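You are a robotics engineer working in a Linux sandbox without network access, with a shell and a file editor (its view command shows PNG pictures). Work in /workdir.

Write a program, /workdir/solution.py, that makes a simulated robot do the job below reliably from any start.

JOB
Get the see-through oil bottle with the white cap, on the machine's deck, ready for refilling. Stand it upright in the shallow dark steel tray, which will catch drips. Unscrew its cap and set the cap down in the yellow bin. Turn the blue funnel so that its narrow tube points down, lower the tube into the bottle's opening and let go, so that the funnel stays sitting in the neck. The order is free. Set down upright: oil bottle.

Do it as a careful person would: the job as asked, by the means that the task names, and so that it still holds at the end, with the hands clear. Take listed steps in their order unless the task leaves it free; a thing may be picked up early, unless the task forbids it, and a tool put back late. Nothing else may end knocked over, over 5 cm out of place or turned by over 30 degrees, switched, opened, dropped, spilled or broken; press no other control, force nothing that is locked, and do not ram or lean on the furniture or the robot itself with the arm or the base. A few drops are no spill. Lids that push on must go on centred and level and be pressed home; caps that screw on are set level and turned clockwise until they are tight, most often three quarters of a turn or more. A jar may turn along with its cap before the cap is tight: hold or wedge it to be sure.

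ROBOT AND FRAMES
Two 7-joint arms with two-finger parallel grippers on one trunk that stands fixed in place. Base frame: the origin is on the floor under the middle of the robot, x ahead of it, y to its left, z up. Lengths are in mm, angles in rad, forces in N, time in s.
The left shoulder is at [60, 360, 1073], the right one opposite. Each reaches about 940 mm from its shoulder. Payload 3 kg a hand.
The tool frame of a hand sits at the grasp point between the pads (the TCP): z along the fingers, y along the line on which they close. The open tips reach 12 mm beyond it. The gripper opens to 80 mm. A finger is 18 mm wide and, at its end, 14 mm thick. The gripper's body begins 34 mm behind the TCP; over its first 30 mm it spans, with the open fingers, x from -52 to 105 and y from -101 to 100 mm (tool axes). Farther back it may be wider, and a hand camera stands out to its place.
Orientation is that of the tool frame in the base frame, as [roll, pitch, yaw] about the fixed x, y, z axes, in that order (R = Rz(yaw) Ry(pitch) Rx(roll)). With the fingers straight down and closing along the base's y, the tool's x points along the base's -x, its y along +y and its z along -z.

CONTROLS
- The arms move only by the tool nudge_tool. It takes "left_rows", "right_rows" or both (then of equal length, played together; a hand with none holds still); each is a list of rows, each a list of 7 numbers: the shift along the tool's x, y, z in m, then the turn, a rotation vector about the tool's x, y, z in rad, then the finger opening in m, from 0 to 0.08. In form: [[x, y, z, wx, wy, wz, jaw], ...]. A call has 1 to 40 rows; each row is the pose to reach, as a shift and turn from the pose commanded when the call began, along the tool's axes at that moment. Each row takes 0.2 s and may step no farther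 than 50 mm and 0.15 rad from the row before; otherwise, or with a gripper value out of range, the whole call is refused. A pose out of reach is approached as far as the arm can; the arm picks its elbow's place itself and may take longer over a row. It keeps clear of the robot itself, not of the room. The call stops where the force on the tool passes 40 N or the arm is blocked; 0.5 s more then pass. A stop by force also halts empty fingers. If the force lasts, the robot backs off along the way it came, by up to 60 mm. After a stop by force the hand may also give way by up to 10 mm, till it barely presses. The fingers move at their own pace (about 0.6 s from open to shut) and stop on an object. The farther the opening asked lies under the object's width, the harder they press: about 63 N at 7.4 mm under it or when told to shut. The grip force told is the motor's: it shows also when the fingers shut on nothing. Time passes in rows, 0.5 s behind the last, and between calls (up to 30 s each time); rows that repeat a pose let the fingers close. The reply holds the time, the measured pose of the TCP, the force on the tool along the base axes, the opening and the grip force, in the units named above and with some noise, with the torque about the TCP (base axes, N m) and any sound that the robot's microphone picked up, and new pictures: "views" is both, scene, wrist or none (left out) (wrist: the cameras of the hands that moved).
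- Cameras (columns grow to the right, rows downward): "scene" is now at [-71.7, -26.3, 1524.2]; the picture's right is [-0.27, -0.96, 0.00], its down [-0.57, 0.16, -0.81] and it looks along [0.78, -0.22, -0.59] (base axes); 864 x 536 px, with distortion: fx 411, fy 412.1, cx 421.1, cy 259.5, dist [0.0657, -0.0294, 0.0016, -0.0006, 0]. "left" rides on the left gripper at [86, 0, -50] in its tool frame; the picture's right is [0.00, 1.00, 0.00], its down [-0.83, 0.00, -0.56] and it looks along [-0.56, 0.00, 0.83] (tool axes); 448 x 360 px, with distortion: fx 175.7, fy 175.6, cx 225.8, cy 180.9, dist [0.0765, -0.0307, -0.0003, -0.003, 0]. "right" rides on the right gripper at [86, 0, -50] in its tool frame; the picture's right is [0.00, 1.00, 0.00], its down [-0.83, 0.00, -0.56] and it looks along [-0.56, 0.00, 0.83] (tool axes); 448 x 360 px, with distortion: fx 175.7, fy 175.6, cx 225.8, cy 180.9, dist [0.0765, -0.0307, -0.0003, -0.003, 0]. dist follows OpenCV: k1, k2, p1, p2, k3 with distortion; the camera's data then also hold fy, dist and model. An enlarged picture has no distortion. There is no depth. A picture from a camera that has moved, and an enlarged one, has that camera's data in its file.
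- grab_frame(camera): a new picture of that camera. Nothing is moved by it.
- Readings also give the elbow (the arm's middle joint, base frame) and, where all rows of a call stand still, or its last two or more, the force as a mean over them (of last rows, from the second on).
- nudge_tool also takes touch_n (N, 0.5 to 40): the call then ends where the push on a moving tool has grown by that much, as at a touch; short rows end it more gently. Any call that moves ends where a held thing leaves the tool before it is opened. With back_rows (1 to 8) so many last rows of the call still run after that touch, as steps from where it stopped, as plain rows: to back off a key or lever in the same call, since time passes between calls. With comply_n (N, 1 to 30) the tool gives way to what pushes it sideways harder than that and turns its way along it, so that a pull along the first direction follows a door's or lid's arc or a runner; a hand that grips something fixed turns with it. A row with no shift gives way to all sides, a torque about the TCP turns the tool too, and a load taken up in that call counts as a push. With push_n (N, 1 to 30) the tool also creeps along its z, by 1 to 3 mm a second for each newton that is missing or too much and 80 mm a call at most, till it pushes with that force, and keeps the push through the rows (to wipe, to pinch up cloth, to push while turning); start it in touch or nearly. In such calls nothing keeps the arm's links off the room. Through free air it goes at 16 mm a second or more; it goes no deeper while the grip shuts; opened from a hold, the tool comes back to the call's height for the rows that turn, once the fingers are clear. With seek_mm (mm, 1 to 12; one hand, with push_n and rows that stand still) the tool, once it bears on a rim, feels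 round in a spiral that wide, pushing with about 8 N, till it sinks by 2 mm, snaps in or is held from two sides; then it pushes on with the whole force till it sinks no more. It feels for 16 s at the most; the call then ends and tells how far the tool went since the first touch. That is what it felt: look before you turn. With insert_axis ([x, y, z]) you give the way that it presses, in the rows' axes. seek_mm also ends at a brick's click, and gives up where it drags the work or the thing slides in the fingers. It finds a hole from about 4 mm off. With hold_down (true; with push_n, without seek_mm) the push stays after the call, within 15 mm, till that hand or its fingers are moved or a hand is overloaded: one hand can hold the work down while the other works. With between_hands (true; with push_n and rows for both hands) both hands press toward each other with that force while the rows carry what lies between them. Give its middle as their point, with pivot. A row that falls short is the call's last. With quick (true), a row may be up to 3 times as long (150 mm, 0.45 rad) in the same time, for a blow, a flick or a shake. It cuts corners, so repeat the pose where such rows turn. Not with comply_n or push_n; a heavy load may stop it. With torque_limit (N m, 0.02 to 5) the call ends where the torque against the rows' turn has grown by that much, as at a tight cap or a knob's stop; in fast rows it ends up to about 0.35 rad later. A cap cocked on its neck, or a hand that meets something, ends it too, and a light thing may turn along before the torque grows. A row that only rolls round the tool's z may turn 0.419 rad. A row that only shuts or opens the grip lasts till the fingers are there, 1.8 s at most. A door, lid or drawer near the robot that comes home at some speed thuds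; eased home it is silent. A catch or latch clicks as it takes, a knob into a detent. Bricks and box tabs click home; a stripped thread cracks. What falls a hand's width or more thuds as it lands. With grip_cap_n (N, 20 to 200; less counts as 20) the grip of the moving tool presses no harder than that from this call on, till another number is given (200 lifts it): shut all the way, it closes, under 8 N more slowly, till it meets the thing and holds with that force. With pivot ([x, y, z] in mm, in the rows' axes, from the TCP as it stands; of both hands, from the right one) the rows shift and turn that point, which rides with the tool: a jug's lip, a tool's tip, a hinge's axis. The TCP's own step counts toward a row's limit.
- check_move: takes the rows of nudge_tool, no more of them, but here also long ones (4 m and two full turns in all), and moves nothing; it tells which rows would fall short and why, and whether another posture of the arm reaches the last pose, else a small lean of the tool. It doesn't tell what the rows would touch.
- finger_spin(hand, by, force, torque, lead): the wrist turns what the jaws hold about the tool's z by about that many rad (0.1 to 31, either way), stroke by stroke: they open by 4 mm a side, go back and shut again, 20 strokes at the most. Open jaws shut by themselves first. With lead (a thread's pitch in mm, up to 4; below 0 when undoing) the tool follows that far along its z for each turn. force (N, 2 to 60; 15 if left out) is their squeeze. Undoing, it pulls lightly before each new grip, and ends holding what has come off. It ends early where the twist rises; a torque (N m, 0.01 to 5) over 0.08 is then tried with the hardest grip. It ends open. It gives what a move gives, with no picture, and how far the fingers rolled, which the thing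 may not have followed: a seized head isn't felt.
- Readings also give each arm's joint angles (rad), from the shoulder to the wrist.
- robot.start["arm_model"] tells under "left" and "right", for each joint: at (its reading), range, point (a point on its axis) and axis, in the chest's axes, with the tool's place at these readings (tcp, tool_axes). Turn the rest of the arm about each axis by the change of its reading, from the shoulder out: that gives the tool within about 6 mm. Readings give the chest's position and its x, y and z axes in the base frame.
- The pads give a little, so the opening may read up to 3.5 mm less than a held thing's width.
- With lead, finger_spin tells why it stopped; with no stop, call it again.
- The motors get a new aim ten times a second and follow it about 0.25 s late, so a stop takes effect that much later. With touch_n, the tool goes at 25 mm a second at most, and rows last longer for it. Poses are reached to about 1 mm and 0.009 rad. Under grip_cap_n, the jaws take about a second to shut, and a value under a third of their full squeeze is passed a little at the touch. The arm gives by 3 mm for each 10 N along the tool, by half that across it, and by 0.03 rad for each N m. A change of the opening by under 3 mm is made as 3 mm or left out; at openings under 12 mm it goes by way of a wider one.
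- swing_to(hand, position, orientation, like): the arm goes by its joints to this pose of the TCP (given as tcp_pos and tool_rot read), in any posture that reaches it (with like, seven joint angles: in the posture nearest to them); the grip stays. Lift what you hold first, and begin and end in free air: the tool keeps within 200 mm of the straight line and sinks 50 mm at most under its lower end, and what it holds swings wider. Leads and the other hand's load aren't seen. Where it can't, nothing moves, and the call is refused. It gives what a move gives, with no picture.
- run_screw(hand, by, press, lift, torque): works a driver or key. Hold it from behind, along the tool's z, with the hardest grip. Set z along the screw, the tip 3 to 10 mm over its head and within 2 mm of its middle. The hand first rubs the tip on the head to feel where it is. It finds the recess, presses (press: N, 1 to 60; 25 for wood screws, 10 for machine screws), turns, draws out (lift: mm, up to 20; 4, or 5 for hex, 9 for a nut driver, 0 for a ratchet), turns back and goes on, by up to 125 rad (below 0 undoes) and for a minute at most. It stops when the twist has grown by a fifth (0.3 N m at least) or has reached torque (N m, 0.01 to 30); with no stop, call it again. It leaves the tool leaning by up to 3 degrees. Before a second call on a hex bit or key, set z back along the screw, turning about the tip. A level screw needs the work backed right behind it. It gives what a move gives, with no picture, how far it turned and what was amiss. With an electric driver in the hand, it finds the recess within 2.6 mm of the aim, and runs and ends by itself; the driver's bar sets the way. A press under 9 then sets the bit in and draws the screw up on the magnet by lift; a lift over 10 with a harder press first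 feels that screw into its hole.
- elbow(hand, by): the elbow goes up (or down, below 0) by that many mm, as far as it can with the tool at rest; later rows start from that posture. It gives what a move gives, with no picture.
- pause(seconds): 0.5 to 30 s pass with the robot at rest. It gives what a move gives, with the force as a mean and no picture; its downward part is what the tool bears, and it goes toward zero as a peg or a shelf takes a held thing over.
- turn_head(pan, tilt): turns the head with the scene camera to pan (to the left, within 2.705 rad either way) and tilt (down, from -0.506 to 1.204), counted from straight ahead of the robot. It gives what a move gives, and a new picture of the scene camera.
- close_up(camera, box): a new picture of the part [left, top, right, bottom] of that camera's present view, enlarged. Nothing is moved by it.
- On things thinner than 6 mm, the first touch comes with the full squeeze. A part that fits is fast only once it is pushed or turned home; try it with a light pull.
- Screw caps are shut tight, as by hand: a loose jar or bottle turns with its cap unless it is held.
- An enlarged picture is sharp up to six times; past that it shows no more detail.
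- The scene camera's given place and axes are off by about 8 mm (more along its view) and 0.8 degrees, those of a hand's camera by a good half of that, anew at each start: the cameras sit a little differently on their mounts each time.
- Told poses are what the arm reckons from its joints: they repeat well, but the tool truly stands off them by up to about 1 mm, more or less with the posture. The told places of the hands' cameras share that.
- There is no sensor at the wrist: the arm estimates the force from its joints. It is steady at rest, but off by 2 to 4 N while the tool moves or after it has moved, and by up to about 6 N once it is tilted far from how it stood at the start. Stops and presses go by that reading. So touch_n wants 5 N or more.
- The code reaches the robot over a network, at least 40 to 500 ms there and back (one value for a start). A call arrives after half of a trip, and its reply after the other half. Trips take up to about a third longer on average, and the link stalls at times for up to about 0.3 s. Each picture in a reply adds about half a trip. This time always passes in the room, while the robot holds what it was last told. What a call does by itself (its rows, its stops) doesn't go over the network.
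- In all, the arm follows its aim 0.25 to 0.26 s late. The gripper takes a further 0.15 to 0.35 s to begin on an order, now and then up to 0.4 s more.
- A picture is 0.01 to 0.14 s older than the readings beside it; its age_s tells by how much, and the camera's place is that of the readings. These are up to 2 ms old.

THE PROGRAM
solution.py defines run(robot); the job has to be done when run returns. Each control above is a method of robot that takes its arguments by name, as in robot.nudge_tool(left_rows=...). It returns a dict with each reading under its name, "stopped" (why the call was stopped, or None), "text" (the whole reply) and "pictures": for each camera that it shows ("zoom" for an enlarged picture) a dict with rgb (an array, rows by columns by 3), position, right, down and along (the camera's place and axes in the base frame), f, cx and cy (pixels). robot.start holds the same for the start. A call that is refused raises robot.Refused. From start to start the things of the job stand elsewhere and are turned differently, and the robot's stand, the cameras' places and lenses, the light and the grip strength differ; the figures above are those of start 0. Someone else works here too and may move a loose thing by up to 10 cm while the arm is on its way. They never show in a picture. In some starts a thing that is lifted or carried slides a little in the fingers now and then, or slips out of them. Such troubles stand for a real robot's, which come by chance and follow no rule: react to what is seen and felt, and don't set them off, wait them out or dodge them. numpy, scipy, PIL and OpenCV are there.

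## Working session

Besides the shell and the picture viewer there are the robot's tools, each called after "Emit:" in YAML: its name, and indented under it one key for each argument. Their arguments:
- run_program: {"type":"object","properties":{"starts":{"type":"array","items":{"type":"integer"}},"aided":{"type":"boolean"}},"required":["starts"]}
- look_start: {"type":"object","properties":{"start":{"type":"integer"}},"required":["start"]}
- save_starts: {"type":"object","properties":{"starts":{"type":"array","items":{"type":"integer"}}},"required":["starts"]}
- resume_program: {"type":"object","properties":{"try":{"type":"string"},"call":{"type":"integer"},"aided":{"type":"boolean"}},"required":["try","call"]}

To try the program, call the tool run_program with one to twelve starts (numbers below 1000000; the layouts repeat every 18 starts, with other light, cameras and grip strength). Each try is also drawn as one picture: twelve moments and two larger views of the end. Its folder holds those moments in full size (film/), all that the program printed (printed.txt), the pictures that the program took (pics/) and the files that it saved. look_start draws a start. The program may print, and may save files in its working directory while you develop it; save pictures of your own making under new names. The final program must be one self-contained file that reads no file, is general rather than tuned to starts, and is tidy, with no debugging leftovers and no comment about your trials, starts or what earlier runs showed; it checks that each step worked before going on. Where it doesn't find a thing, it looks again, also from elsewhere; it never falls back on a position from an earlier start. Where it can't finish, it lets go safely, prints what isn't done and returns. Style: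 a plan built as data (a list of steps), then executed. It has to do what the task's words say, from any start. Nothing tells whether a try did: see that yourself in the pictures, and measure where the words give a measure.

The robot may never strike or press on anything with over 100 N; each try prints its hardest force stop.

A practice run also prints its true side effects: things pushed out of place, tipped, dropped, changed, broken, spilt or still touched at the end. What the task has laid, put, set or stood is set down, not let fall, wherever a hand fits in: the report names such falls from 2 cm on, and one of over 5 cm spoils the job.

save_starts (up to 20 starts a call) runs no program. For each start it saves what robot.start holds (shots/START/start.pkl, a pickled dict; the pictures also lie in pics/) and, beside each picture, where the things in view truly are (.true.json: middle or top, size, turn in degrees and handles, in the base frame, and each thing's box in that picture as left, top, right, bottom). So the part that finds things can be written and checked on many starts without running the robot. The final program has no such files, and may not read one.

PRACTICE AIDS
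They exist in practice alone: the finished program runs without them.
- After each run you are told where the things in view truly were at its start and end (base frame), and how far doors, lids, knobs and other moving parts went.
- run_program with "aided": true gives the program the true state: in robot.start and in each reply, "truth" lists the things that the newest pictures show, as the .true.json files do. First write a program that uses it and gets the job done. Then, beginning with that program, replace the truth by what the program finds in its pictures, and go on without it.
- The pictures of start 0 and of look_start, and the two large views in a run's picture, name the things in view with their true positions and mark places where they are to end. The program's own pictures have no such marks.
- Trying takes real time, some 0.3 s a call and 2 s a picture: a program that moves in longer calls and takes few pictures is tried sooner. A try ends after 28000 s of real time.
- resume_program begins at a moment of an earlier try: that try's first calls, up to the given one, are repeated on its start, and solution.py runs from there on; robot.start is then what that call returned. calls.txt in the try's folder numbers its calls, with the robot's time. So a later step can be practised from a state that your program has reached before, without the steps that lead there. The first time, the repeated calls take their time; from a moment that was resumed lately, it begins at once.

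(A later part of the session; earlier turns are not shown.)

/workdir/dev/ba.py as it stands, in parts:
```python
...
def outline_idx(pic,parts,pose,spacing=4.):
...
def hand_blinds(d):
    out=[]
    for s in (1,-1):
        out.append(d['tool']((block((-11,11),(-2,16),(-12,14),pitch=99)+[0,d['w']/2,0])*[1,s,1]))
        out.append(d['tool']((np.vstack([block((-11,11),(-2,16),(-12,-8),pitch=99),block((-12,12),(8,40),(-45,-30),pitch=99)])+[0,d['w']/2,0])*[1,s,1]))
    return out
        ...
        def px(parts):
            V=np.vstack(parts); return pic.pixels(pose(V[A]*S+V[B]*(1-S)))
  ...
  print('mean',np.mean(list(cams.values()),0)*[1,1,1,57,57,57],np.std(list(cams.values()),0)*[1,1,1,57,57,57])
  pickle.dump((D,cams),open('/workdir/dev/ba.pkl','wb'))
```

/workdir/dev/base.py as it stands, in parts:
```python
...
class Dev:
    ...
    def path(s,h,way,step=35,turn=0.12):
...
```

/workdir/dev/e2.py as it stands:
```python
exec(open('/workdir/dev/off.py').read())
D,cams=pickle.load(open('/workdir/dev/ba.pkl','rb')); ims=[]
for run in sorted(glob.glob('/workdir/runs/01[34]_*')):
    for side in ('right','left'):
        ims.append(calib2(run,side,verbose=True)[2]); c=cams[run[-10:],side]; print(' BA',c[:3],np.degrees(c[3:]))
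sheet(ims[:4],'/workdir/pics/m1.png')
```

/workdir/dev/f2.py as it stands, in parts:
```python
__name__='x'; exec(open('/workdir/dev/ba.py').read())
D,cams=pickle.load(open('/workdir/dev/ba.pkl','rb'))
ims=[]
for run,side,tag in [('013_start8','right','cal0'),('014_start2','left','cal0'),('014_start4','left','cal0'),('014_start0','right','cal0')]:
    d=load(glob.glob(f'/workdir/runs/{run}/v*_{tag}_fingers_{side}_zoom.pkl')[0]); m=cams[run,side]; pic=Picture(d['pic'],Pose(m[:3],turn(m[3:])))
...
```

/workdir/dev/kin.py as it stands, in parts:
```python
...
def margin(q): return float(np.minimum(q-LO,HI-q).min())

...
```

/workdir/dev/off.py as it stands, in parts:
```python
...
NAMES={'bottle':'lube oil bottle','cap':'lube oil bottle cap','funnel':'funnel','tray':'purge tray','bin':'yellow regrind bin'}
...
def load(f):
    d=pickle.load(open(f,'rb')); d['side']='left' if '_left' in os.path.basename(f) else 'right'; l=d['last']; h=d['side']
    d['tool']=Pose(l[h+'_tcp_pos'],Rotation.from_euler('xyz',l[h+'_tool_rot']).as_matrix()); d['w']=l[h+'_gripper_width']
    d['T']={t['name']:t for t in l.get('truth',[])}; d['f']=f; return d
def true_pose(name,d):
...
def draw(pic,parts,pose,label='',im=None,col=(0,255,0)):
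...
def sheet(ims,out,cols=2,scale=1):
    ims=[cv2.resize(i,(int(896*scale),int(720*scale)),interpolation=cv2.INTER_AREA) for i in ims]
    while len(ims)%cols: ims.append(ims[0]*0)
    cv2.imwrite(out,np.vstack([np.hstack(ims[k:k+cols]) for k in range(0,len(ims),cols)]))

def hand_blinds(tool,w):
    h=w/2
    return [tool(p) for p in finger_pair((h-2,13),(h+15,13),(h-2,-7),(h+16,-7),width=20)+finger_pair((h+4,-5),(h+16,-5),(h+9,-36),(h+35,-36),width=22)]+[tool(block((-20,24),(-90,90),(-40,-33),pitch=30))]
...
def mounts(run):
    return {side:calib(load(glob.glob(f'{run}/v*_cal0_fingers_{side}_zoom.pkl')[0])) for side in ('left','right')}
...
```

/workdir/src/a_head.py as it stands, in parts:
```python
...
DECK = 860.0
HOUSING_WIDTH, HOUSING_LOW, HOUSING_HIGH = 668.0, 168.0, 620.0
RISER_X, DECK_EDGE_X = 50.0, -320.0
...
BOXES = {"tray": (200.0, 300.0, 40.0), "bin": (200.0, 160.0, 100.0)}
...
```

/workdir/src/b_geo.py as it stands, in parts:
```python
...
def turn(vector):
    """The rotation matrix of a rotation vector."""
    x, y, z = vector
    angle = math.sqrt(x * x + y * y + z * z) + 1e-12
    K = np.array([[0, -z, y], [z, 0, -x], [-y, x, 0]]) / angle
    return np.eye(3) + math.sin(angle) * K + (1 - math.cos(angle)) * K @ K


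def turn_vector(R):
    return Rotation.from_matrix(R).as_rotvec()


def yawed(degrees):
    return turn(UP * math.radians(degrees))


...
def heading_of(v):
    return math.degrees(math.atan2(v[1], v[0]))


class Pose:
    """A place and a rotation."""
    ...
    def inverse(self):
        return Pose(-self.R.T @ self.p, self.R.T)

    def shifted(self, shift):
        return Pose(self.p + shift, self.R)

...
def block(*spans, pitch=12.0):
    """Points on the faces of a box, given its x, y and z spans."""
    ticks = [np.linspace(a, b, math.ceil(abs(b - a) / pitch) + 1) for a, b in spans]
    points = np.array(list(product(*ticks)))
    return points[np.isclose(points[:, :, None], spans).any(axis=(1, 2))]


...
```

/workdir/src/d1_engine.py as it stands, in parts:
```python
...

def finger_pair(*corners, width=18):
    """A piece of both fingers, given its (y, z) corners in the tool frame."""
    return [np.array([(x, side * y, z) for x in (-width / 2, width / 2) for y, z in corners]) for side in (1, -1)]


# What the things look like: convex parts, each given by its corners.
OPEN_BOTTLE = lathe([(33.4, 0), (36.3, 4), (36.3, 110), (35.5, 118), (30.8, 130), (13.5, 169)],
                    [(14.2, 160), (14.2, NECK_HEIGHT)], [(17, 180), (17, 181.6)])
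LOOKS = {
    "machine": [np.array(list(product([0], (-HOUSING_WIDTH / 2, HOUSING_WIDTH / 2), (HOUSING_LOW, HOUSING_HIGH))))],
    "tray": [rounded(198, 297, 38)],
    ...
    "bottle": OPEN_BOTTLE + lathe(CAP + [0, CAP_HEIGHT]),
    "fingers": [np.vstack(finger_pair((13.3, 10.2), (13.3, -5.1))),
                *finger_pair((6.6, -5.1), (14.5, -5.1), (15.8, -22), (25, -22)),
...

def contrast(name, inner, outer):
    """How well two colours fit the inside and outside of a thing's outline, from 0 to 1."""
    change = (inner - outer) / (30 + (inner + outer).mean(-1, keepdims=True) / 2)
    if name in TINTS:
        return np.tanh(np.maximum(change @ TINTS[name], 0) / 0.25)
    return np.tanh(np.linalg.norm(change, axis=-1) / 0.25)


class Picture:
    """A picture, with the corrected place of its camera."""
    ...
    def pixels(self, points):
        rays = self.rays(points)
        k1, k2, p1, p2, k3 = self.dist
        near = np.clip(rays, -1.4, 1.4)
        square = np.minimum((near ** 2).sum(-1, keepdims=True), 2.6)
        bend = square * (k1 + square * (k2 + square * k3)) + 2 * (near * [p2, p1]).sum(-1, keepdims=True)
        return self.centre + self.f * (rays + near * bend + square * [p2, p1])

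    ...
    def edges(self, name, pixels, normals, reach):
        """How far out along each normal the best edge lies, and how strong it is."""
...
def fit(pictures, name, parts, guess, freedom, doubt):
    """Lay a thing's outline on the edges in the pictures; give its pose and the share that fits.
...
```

View /workdir/pics/m1.png

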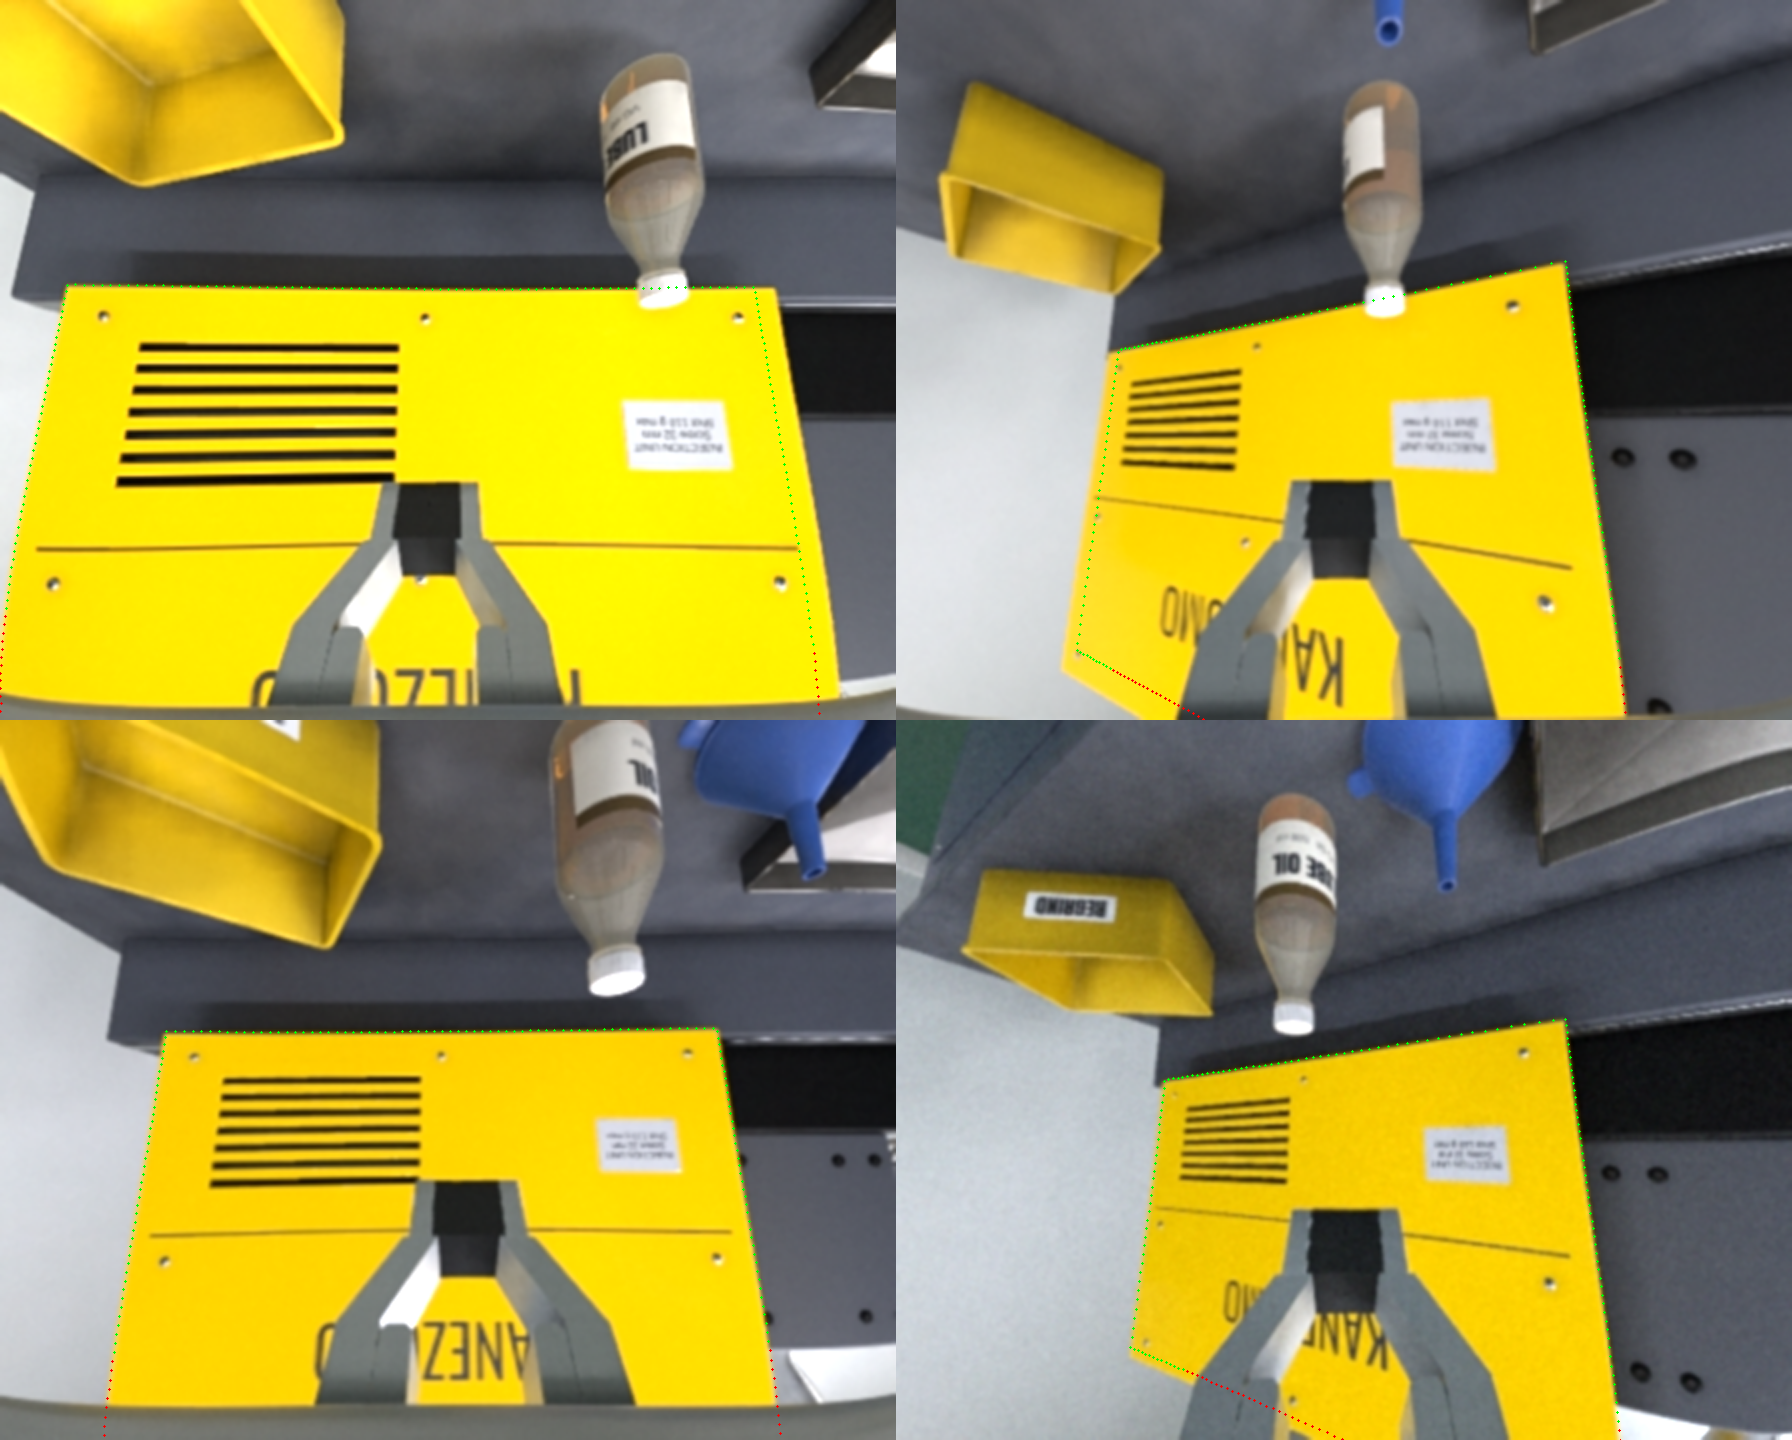

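```bash
cd /workdir; cat > dev/e3.py <<'EOF'
__name__='x'; exec(open('/workdir/dev/ba.py').read())
D,cams=pickle.load(open('/workdir/dev/ba.pkl','rb'))
X0={'013_start8':(955,-330),'014_start0':(1052,-322),'014_start1':(952,-372),'014_start2':(1003,-326),'014_start3':(957,-372),'014_start4':(1002,-326),'014_start5':(1003,-320)}
for run,(x,y) in X0.items():
    pics=[]
    for f in glob.glob(f'/workdir/runs/{run}/v*search*.pkl')+glob.glob(f'/workdir/runs/{run}/v0[3]*check_bottle_right.pkl'):
        d=load(f); m=cams[run,d['side']]
        if d['side']=='right': pics.append(Picture(d['pic'],Pose(m[:3],turn(m[3:])),hand_blinds(d)))
    v=np.array([x,y-340,y+340,1028,1480.]); mk=lambda v:[np.array(list(product([v[0]],v[1:3],v[3:5])))]
    for dbt in (15,15,10,6,3,2,0,0):
        H=np.eye(5)/400; g=np.zeros(5); n=t=0
        for pic in pics:
            A,B,S,N=outline_idx(pic,mk(v),I); px=lambda v:pic.pixels(mk(v)[0][A]*S+mk(v)[0][B]*(1-S)); p=px(v)
            reach=max(3,dbt*.6); e,w=pic.edges('machine',p,N,reach); J=np.array([((px(v+h)-p)*N).sum(1) for h in np.eye(5)]).T
            W=w/(1+(e/reach*2)**2)**2; H+=J.T@(W[:,None]*J); g+=J.T@(W*e); n+=(w*(abs(e)<1)).sum(); t+=w.sum()
        v+=np.linalg.solve(H,g)
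    print(run,v,'mid',v[1:3].mean().round(1),'w',round(v[2]-v[1],1),round(n/t,2))
EOF
python3 dev/e3.py; grep -h -i "injection unit" runs/0*/printed.txt | head -3; python3 - <<'EOF'
import glob,json
for k in range(18):
    out=set()
    for f in glob.glob(f'/workdir/shots/{k}/**/*.true.json',recursive=True)+glob.glob(f'/workdir/shots/start{k}/**/*.true.json',recursive=True):
        d=json.load(open(f))
        if k==0: print(f,type(d),[t['name'] for t in d])
        for t in d:
            if 'inject' in t['name']: out.add(json.dumps({a:b for a,b in t.items() if a not in('box','name')})[:200])
    print(k,out)
EOF
ls shots | head -3; ls shots/* | head
```

```text
013_start8 [ 958.64 -670.18    8.8  1030.01 1605.46] mid -330.7 w 679.0 0.98
014_start0 [1057.67 -668.64    9.06 1029.05 1436.15] mid -329.8 w 677.7 0.96
014_start1 [ 956.79 -716.13  -42.5  1029.67 1459.79] mid -379.3 w 673.6 0.97
014_start2 [1008.63 -666.55   10.24 1028.06 1594.77] mid -328.2 w 676.8 0.89
014_start3 [ 959.16 -719.68  -40.09 1029.3  1553.27] mid -379.9 w 679.6 0.97
014_start4 [1008.36 -668.93    9.52 1029.13 1600.27] mid -329.7 w 678.5 0.94
014_start5 [1009.04 -668.9    10.47 1030.21 1592.62] mid -329.2 w 679.4 0.94
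0
1
10
shots/0:
pics
start.pkl

shots/1:
pics
start.pkl

shots/10:
picsTraceback (most recent call last):
  File "<stdin>", line 6, in <module>
TypeError: string indices must be integers, not 'str'
```

```bash
cd /workdir; sed -i "s/if d\['side'\]=='right': pics.append/if 1: pics.append/" dev/e3.py; python3 dev/e3.py; sed -i 's/= 668.0, 168.0, 620.0/= 679.0, 169.5, 630.0/' src/a_head.py; python3 dev/e2.py; python3 -c "
import json,glob
for k in range(18):
  for f in glob.glob(f'/workdir/shots/{k}/pics/*scene*.true.json'):
    d=json.load(open(f))
    if k==0: print(d.keys())
    L=[v for v in d.values() if isinstance(v,list)][0]
    print(k,[(t['name'],t.get('centre'),t.get('yaw')) for t in L if 'inj' in t['name'] or 'mach' in t['name']])
"
```

```text
013_start8 [ 959.58 -671.2     9.74 1029.85 1507.75] mid -330.7 w 680.9 0.93
014_start0 [1060.81 -671.38   12.97 1028.54 1504.52] mid -329.2 w 684.4 0.94
014_start1 [ 957.3  -716.49  -41.98 1029.59 1483.52] mid -379.2 w 674.5 0.96
014_start2 [1011.18 -669.06   12.5  1026.9  1498.85] mid -328.3 w 681.6 0.89
014_start3 [ 959.43 -719.8   -39.72 1029.24 1482.07] mid -379.8 w 680.1 0.95
014_start4 [1010.06 -670.58   12.99 1028.38 1500.51] mid -328.8 w 683.6 0.86
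014_start5 [1009.78 -669.54   11.37 1029.91 1500.29] mid -329.1 w 680.9 0.91
013_start8 r [ 958.26 -328.87  860.  ] 0.96 [ 958.33 -328.65  860.08] 0.95 [ 6.24 -3.09 -3.91] [-0.06 -0.   -0.14]  BA [ 6.54 -3.78 -2.88] [-0.17 -0.21  0.02]
013_start8 l [ 957.09 -329.47  860.  ] 0.89 [ 957.72 -328.84  860.04] 0.92 [ 2.47 -0.99  1.5 ] [ 0.34  0.08 -0.25]  BA [ 1.68 -2.01  1.06] [-0.08  0.06 -0.53]
014_start0 r [1058.85 -320.8   860.  ] 0.97 [1058.86 -323.53  859.99] 0.97 [-3.46  4.46  1.11] [-0.24 -0.19  0.29]  BA [-2.89  4.79  1.25] [-0.07 -0.76  0.45]
014_start0 l [1057.21 -330.35  860.  ] 0.89 [1056.94 -330.14  860.01] 0.88 [-0.69 -2.56  3.9 ] [0.15 0.04 0.02]  BA [-0.68 -3.45  1.96] [0.01 0.5  0.2 ]
014_start1 r [ 948.87 -388.91  860.  ] 0.9 [ 956.15 -383.72  859.95] 0.93 [ 0.34 -0.23  1.66] [-0.53 -0.22 -0.2 ]  BA [-0.75  0.71  3.51] [-0.32  0.26 -0.05]
014_start1 l [ 954.08 -370.59  860.  ] 0.72 [ 954.75 -370.69  859.96] 0.91 [-1.91  0.16 -1.39] [-0.57 -0.05 -0.38]  BA [-1.91 -0.54 -2.51] [-0.84  0.13 -0.23]
014_start2 r [1008.68 -333.65  860.  ] 0.68 [1008.29 -333.35  859.96] 0.95 [3.02 1.38 4.97] [-0.49 -0.07 -0.36]  BA [2.49 2.29 6.46] [-0.2   0.43 -0.13]
014_start2 l [1012.03 -325.94  860.  ] 0.85 [1009.12 -327.55  859.94] 0.93 [ 4.85 -2.41 -8.34] [-0.36 -0.26  0.14]  BA [ 4.63 -1.74 -7.91] [-0.09 -0.07  0.3 ]
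014_start3 r [ 957.65 -383.25  860.  ] 0.84 [ 957.86 -382.12  860.02] 0.93 [ 0.02  2.32 -6.89] [-0.07  0.04 -0.47]  BA [-0.43  2.38 -6.47] [-0.08  0.32 -0.32]
014_start3 l [ 951.23 -371.13  860.  ] 0.84 [ 954.96 -370.06  860.05] 0.9 [ 1.24 -2.89 -5.49] [ 0.28  0.28 -0.28]  BA [ 1.46 -3.51 -5.81] [ 0.03  0.35 -0.07]
014_start4 r [ 992.33 -317.51  860.  ] 0.67 [ 998.03 -321.05  860.03] 0.7 [3.99 1.73 5.55] [-0.4   0.26  0.16]  BA [3.88 2.54 7.18] [-0.65  0.32  0.21]
014_start4 l [1010.96 -326.15  860.  ] 0.76 [1007.83 -327.84  859.94] 0.87 [ 1.03 -5.59  3.93] [-0.37 -0.25  0.23]  BA [ 0.9  -5.6   3.24] [-0.27  0.04  0.4 ]
014_start5 r [1008.83 -323.57  860.  ] 0.97 [1008.66 -325.68  859.99] 0.97 [-0.18 -1.57  0.14] [ 0.07 -0.21 -0.02]  BA [-0.14 -1.54  0.59] [-0.01 -0.54  0.01]
014_start5 l [1006.65 -329.65  860.  ] 0.96 [1007.09 -329.79  859.99] 0.93 [-0.68  1.43  0.57] [-0.14 -0.06 -0.2 ]  BA [-0.22  1.65  0.98] [-0.2   0.23  0.22]
dict_keys(['time_s', 'things'])
0 []
1 []
2 []
3 []
4 []
5 []
6 []
7 []
8 []
9 []
10 []
11 []
12 []
13 []
14 []
15 []
16 []
17 []
```

```bash
cd /workdir; cat > dev/e1.py <<'EOF'
exec(open('/workdir/dev/off.py').read())
E={}
for run in sorted(glob.glob('/workdir/runs/01[34]_*')):
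    M=mounts(run)
    for k,f in enumerate(sorted(glob.glob(run+'/v*check*.pkl'))):
        d=load(f); b=os.path.basename(f); name=b.split('_')[2]; tp=true_pose(name,d)
        if not tp or d['T'][NAMES[name]]['tilt']>1 or name in BOXES: continue
        parts=LOOKS[name]
        if name=='bottle' and int(b[1:4])>60: parts=OPEN_BOTTLE
        pic=Picture(d['pic'],M[d['side']][0],hand_blinds(d['tool'],d['w']))
        pose,q=fit([pic],name,parts,tp.shifted([4,-5,0]),[20,20,1,0,0,0],12)
        tcp=Pose(d['tool'].p); P=[(tcp.inverse()@pose)(p) for p in parts]
        p2,q2=fit([pic],name,P,tcp,[20,20,.7,.006,.006,.006],2)
        pose2=pose.shifted(p2.p-tcp.p)
        H=yawed(heading_of(d['tool'].z)); near=np.linalg.norm((tp.p-tcp.p)[:2])<20
        E.setdefault((name+('' if parts is LOOKS[name] else ' open'),d['side'],'zoom' in b,bool(near)),[]).append([*((pose.p-tp.p)@H),q,*((pose2.p-tp.p)@H),q2])
for k,v in sorted(E.items()): print(k,len(v),np.mean(v,0),np.std(v,0))
EOF
python3 dev/e1.py
```

```text
('bottle', 'left', False, False) 6 [-0.02  1.99  1.29  0.82 -0.28  2.08  1.58  0.85] [0.89 1.77 0.44 0.11 0.94 1.74 0.63 0.13]
('bottle', 'left', True, False) 6 [ 0.16  1.7   2.32  0.79 -0.03  1.75  2.4   0.81] [1.37 1.7  1.05 0.04 1.17 1.64 1.11 0.05]
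('bottle', 'right', False, False) 6 [-2.63  0.32  0.16  0.93 -2.81  0.29  0.21  0.93] [1.4  0.6  0.38 0.01 1.26 0.56 0.47 0.01]
('bottle', 'right', False, True) 18 [-1.27  0.22 -0.13  0.85 -1.28  0.22 -0.15  0.85] [0.96 0.42 0.46 0.07 0.93 0.36 0.51 0.07]
('bottle', 'right', True, False) 6 [-1.69  0.29 -0.23  0.93 -1.34  0.23 -0.28  0.96] [1.12 0.57 0.59 0.04 0.89 0.53 0.62 0.01]
('bottle', 'right', True, True) 18 [-1.03  0.25 -0.05  0.86 -1.12  0.24 -0.08  0.87] [0.76 0.38 0.42 0.05 0.77 0.36 0.46 0.06]
('bottle open', 'left', False, False) 6 [0.34 2.21 0.97 0.78 0.09 2.19 1.29 0.86] [0.61 1.98 0.42 0.15 0.51 1.9  0.56 0.12]
('bottle open', 'left', True, False) 6 [1.3  2.05 2.35 0.86 1.72 2.13 2.49 0.9 ] [2.13 1.97 1.04 0.04 1.75 1.9  1.15 0.02]
('bottle open', 'right', False, False) 1 [ 2.95  2.65 -0.01  0.77  3.2   2.59 -0.01  0.78] [0. 0. 0. 0. 0. 0. 0. 0.]
('bottle open', 'right', True, False) 1 [1.3  1.5  0.19 0.73 0.33 1.08 0.28 0.75] [0. 0. 0. 0. 0. 0. 0. 0.]
('funnel', 'right', False, False) 4 [-1.43  0.61 -0.23  0.87 -1.35  0.86 -0.32  0.88] [1.41 0.66 0.41 0.04 1.25 0.48 0.56 0.02]
('funnel', 'right', False, True) 4 [-0.96  0.31 -0.23  0.77 -1.14  0.33 -0.21  0.79] [0.74 0.13 0.6  0.04 0.82 0.17 0.62 0.03]
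('funnel', 'right', True, False) 4 [-1.75  0.44 -0.55  0.86 -1.04  0.54 -0.66  0.91] [2.54 0.39 0.63 0.05 1.08 0.52 0.81 0.01]
('funnel', 'right', True, True) 4 [-0.83  0.45 -0.3   0.78 -0.82  0.46 -0.39  0.82] [0.75 0.13 0.59 0.04 0.91 0.12 0.6  0.04]
```

```bash
cd /workdir; cat > dev/e4.py <<'EOF'
exec(open('/workdir/dev/off.py').read())
ims=[]
for run in ['014_start0','014_start4','014_start1','013_start8']:
    run='/workdir/runs/'+run; M=mounts(run)
    d=load(sorted(glob.glob(run+'/v*check_bottle_left.pkl'))[0]); pic=Picture(d['pic'],M['left'][0]); h=d['w']/2
    im=draw(pic,LOOKS['bottle'],true_pose('bottle',d),run[-10:])
    P=finger_pair((h,10.2),(h,-5.1),(h+13.3,10.2),(h+13.3,-5.1))+finger_pair((h+6.6,-5.1),(h+14.5,-5.1),(h+15.8,-22),(h+25,-22))
    im=draw(pic,P,d['tool'],im=im,col=(255,0,255))
    for n in ('tray','bin'):
        if true_pose(n,d): im=draw(pic,LOOKS[n],true_pose(n,d),im=im,col=(255,255,0))
    ims.append(im); print(d['tool'].inverse()(true_pose('bottle',d)([0,0,90])),d['T'][NAMES['bottle']],d['pic'].get('age_s'))
sheet(ims,'/workdir/pics/m1.png')
EOF
python3 dev/e4.py
```

```text
[ 0.19 -0.6  78.03] {'name': 'lube oil bottle', 'centre': [842.0, 85.0, 963.0], 'size': [72.0, 72.0, 198.0], 'yaw': -126.0, 'tilt': 0, 'foot_top_z': [864.0, 1062.0]} 0.026
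[-0.72 -0.15 78.04] {'name': 'lube oil bottle', 'centre': [754.0, 108.0, 963.0], 'size': [72.0, 72.0, 198.0], 'yaw': -104.0, 'tilt': 0, 'foot_top_z': [864.0, 1062.0]} 0.048
[-0.74  0.26 78.  ] {'name': 'lube oil bottle', 'centre': [749.0, 75.0, 963.0], 'size': [72.0, 72.0, 198.0], 'yaw': -123.0, 'tilt': 0, 'foot_top_z': [864.0, 1062.0]} 0.028
[-0.64 -0.18 78.57] {'name': 'lube oil bottle', 'centre': [746.0, 120.0, 963.0], 'size': [72.0, 72.0, 198.0], 'yaw': 29.0, 'tilt': 0, 'foot_top_z': [864.0, 1062.0]} 0.028
```

View /workdir/pics/m1.png

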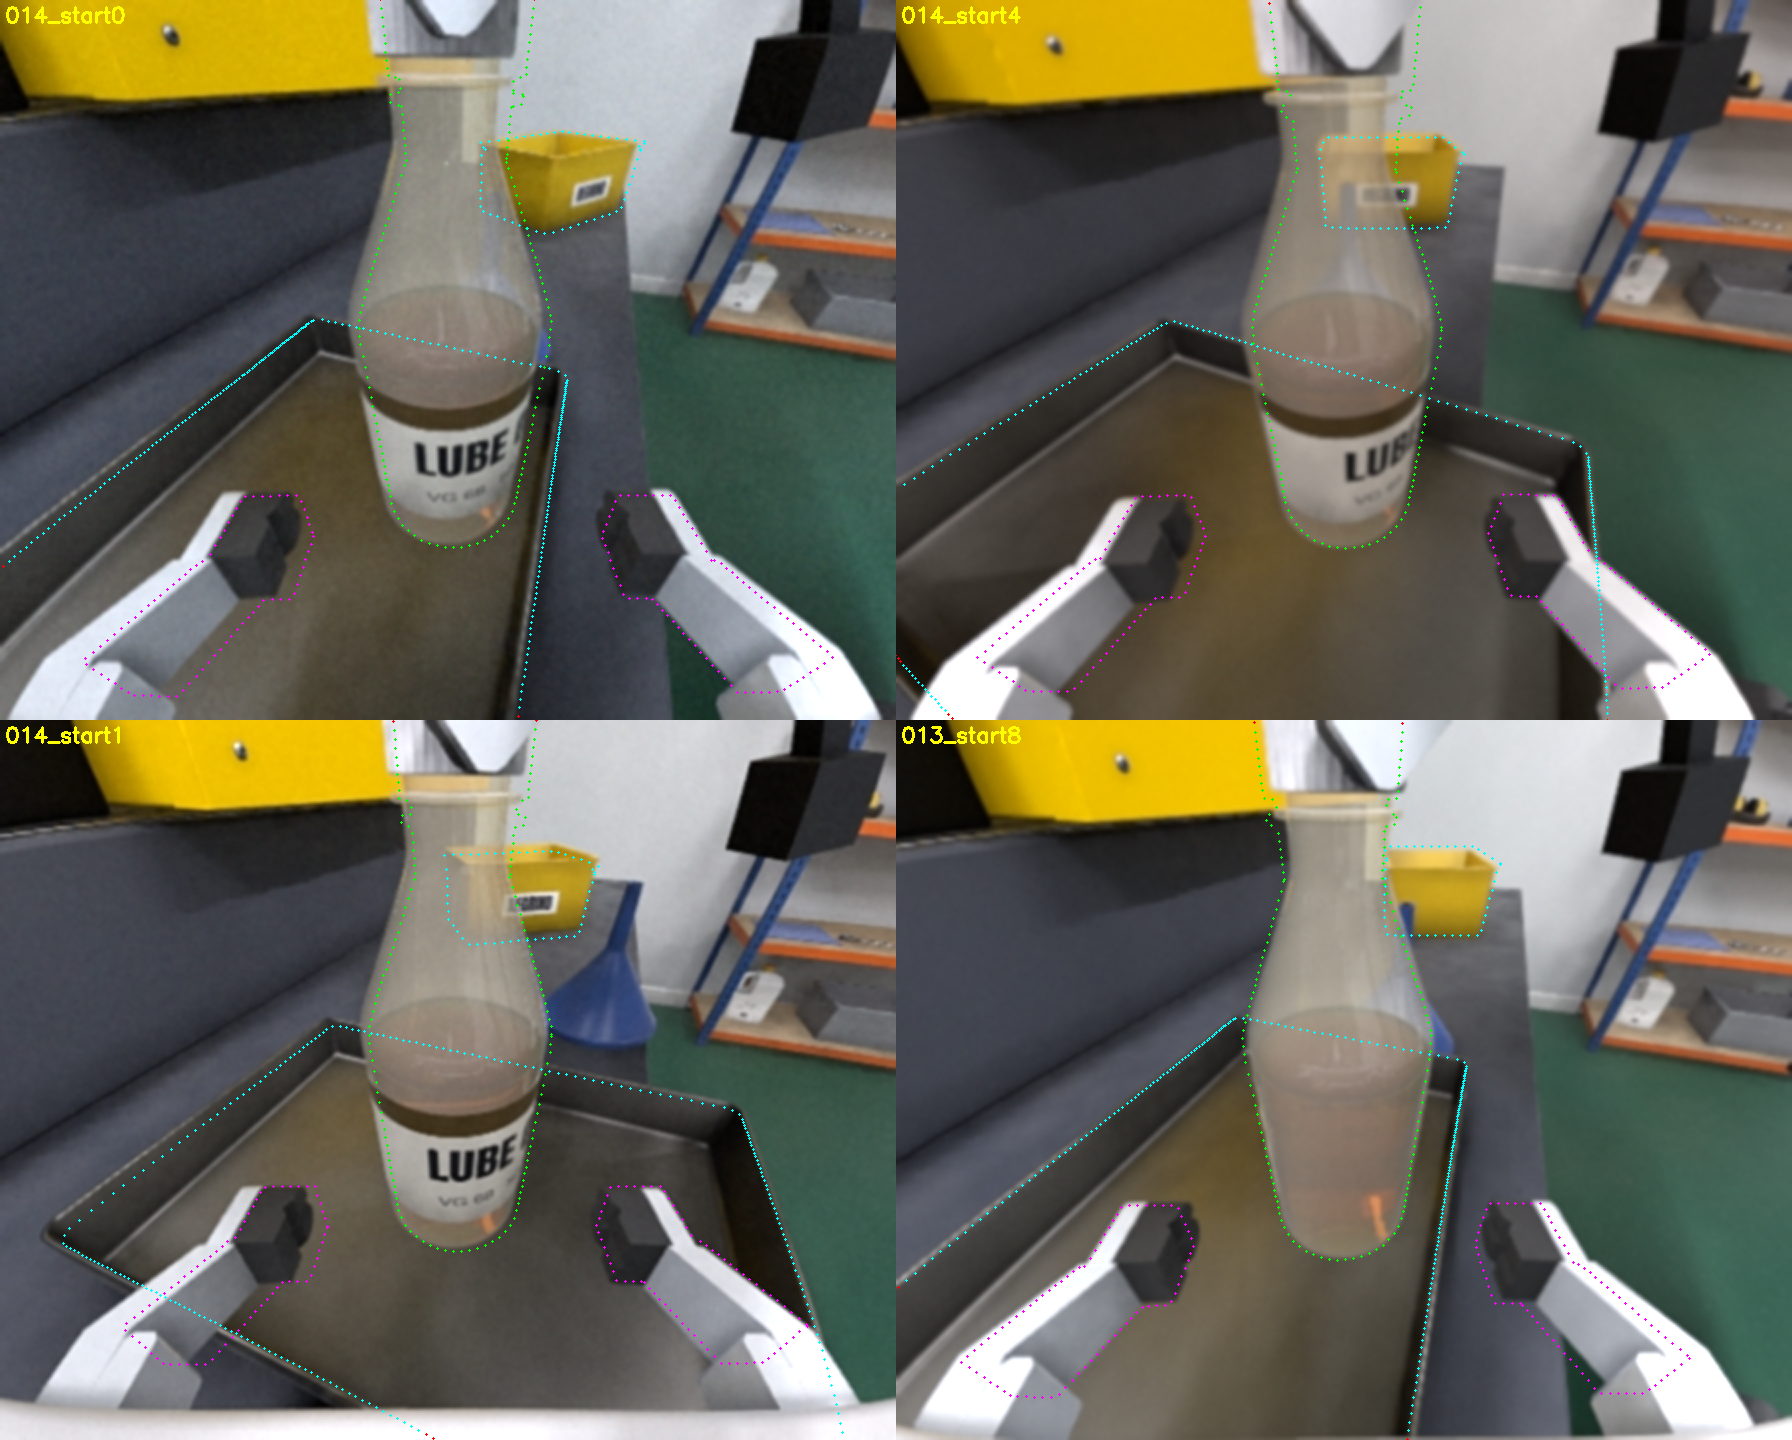

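```bash
cd /workdir; python3 - <<'EOF'
s=open('src/d1_engine.py').read()
a=s.index('    "fingers": [np.vstack'); b=s.index("}\n\n\ndef contrast")
s=s[:a]+s[b:]
a=s.index("def finger_pair"); b=s.index("# What the things look like")
s=s[:a]+'''def fingers(jaw, margin=0.0):
    """The convex parts of both fingers in the tool frame, grown by a margin."""
    parts = []
    for corners, side in product(FINGER_PIECES, (1, -1)):
        corners = corners + margin * np.sign(corners - corners.mean(0)) + [jaw / 2, 0]
        parts.append(np.array([(x, side * y, z) for x in (-9 - margin, 9 + margin) for y, z in corners]))
    return parts


'''+s[b:]
s=s.replace("# What the things look like: convex parts, each given by its corners.\n","""# What the things look like: convex parts, each given by its corners.
FINGER_PIECES = np.array([[(1.5, 10.2), (13.3, 10.2), (1.5, -5.1), (13.3, -5.1)],
                          [(6.6, -5.1), (14.5, -5.1), (15.8, -22), (25, -22)],
                          [(11, -22), (25, -22), (11, -40), (24, -40)]])
""")
open('src/d1_engine.py','w').write(s)
s=open('dev/off.py').read()
s=s[:s.index("def hand_blinds")]+'''
def hand_blinds(tool,w): return [tool(p) for p in fingers(w,1.5)+[block((-20,24),(-90,90),(-40,-33),pitch=30)]]
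def calib(d,rot=.006):
    pic=Picture(d['pic'],I); back=pic.camera.inverse()@d['tool']; parts=[back(p) for p in fingers(d['w'])]
    res=[fit([pic],'fingers',parts,pic.camera.shifted(pic.camera.R@[x,y,0]),[4,4,4,rot,rot,rot],5) for x in (-4,4) for y in (-4,4)]
    pose,q=max(res,key=lambda r:r[1]); return pose.inverse()@pic.camera,q,draw(pic,parts,pose)
def mounts(run):
    return {side:calib(load(glob.glob(f'{run}/v*_cal80_fingers_{side}_zoom.pkl')[0]))[:2] for side in ('left','right')}
'''
open('dev/off.py','w').write(s)
EOF
cat > dev/e2.py <<'EOF'
exec(open('/workdir/dev/off.py').read())
D,cams=pickle.load(open('/workdir/dev/ba.pkl','rb')); ims=[]
for run in sorted(glob.glob('/workdir/runs/01[34]_*')):
    for side in ('right','left'):
        m,q,im=calib(load(glob.glob(f'{run}/v*_cal80_fingers_{side}_zoom.pkl')[0])); ims.append(im); c=cams[run[-10:],side]; print(run[-10:],side[0],m.p,np.degrees(turn_vector(m.R)),round(q,2),' BA',c[:3],np.degrees(c[3:]))
sheet(ims[:4],'/workdir/pics/m1.png')
EOF
python3 dev/e2.py; python3 dev/e1.py
```

```text
013_start8 r [ 5.73 -1.54 -2.53] [-0.11 -0.05 -0.19] 0.44  BA [ 6.54 -3.78 -2.88] [-0.17 -0.21  0.02]
013_start8 l [3.08 0.19 3.57] [-0.   -0.03 -0.01] 0.39  BA [ 1.68 -2.01  1.06] [-0.08  0.06 -0.53]
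014_start0 r [-4.33  5.99  3.22] [-0.08  0.01  0.02] 0.54  BA [-2.89  4.79  1.25] [-0.07 -0.76  0.45]
014_start0 l [-1.86 -2.3   4.42] [0.01 0.09 0.05] 0.39  BA [-0.68 -3.45  1.96] [0.01 0.5  0.2 ]
014_start1 r [ 0.02  2.49 -0.19] [ 0.05 -0.09 -0.14] 0.51  BA [-0.75  0.71  3.51] [-0.32  0.26 -0.05]
014_start1 l [-0.63  1.97 -0.29] [ 0.01 -0.04 -0.14] 0.39  BA [-1.91 -0.54 -2.51] [-0.84  0.13 -0.23]
014_start2 r [2.37 3.43 4.89] [-0.02 -0.09 -0.41] 0.48  BA [2.49 2.29 6.46] [-0.2   0.43 -0.13]
014_start2 l [ 2.66 -1.44 -6.33] [-0.06  0.12  0.03] 0.37  BA [ 4.63 -1.74 -7.91] [-0.09 -0.07  0.3 ]
014_start3 r [ 0.93  3.51 -4.12] [-0.07  0.03  0.14] 0.53  BA [-0.43  2.38 -6.47] [-0.08  0.32 -0.32]
014_start3 l [ 3.28 -3.06 -4.24] [-0.04 -0.07 -0.08] 0.41  BA [ 1.46 -3.51 -5.81] [ 0.03  0.35 -0.07]
014_start4 r [3.06 3.95 6.35] [ 0.05 -0.07 -0.44] 0.54  BA [3.88 2.54 7.18] [-0.65  0.32  0.21]
014_start4 l [-0.34 -3.93  4.71] [0.01 0.01 0.11] 0.36  BA [ 0.9  -5.6   3.24] [-0.27  0.04  0.4 ]
014_start5 r [-0.89  0.01  2.37] [ 0.05 -0.03 -0.15] 0.53  BA [-0.14 -1.54  0.59] [-0.01 -0.54  0.01]
014_start5 l [-1.64  1.84  1.36] [-0.07  0.08  0.  ] 0.36  BA [-0.22  1.65  0.98] [-0.2   0.23  0.22]
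('bottle', 'left', False, False) 6 [-0.07  1.89  0.84  0.89 -0.25  1.91  0.95  0.92] [0.61 2.06 1.1  0.03 0.58 1.96 1.25 0.02]
('bottle', 'left', True, False) 6 [0.51 1.74 1.07 0.81 0.32 1.8  1.09 0.81] [1.31 2.15 1.33 0.05 1.09 2.1  1.36 0.05]
('bottle', 'right', False, False) 6 [-0.49 -0.32  0.94  0.93 -1.05 -0.18  1.23  0.93] [2.36 1.17 0.38 0.01 2.31 0.93 0.48 0.01]
('bottle', 'right', False, True) 18 [ 0.28 -0.21  0.95  0.83  0.3  -0.13  1.03  0.86] [2.07 0.92 0.56 0.07 2.03 0.78 0.66 0.07]
('bottle', 'right', True, False) 6 [ 0.63 -0.27  0.89  0.91  0.26 -0.2   0.94  0.95] [2.17 1.03 0.67 0.06 2.1  0.74 0.65 0.03]
('bottle', 'right', True, True) 18 [ 0.65 -0.19  1.16  0.83  0.52 -0.11  1.15  0.86] [1.91 0.9  0.54 0.07 1.8  0.76 0.64 0.06]
('bottle open', 'left', False, False) 6 [0.24 2.19 0.84 0.91 0.16 2.2  0.99 0.93] [0.64 2.23 1.07 0.02 0.65 2.15 1.21 0.01]
('bottle open', 'left', True, False) 6 [1.83 2.1  1.09 0.87 2.12 2.18 1.19 0.9 ] [1.91 2.26 1.3  0.05 1.58 2.17 1.39 0.02]
('bottle open', 'right', False, False) 1 [ 2.44  2.27 -0.04  0.75  2.81  2.21 -0.07  0.75] [0. 0. 0. 0. 0. 0. 0. 0.]
('bottle open', 'right', True, False) 1 [-1.27  0.84 -0.25  0.71  0.83  0.33 -0.44  0.74] [0. 0. 0. 0. 0. 0. 0. 0.]
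('funnel', 'right', False, False) 4 [1.18 0.04 0.24 0.85 1.21 0.39 0.28 0.88] [1.97 1.69 0.44 0.1  1.53 1.16 0.67 0.04]
('funnel', 'right', False, True) 4 [ 1.56 -0.03  0.47  0.72  1.28 -0.05  0.59  0.76] [0.9  0.57 0.72 0.07 1.09 0.45 0.79 0.06]
('funnel', 'right', True, False) 4 [ 1.77 -0.12  0.06  0.79  1.32  0.12  0.18  0.89] [1.37 1.12 0.86 0.11 1.47 0.68 1.04 0.03]
('funnel', 'right', True, True) 4 [1.54 0.04 0.5  0.72 1.28 0.09 0.62 0.82] [0.8  0.64 0.75 0.09 1.49 0.54 0.58 0.04]
```

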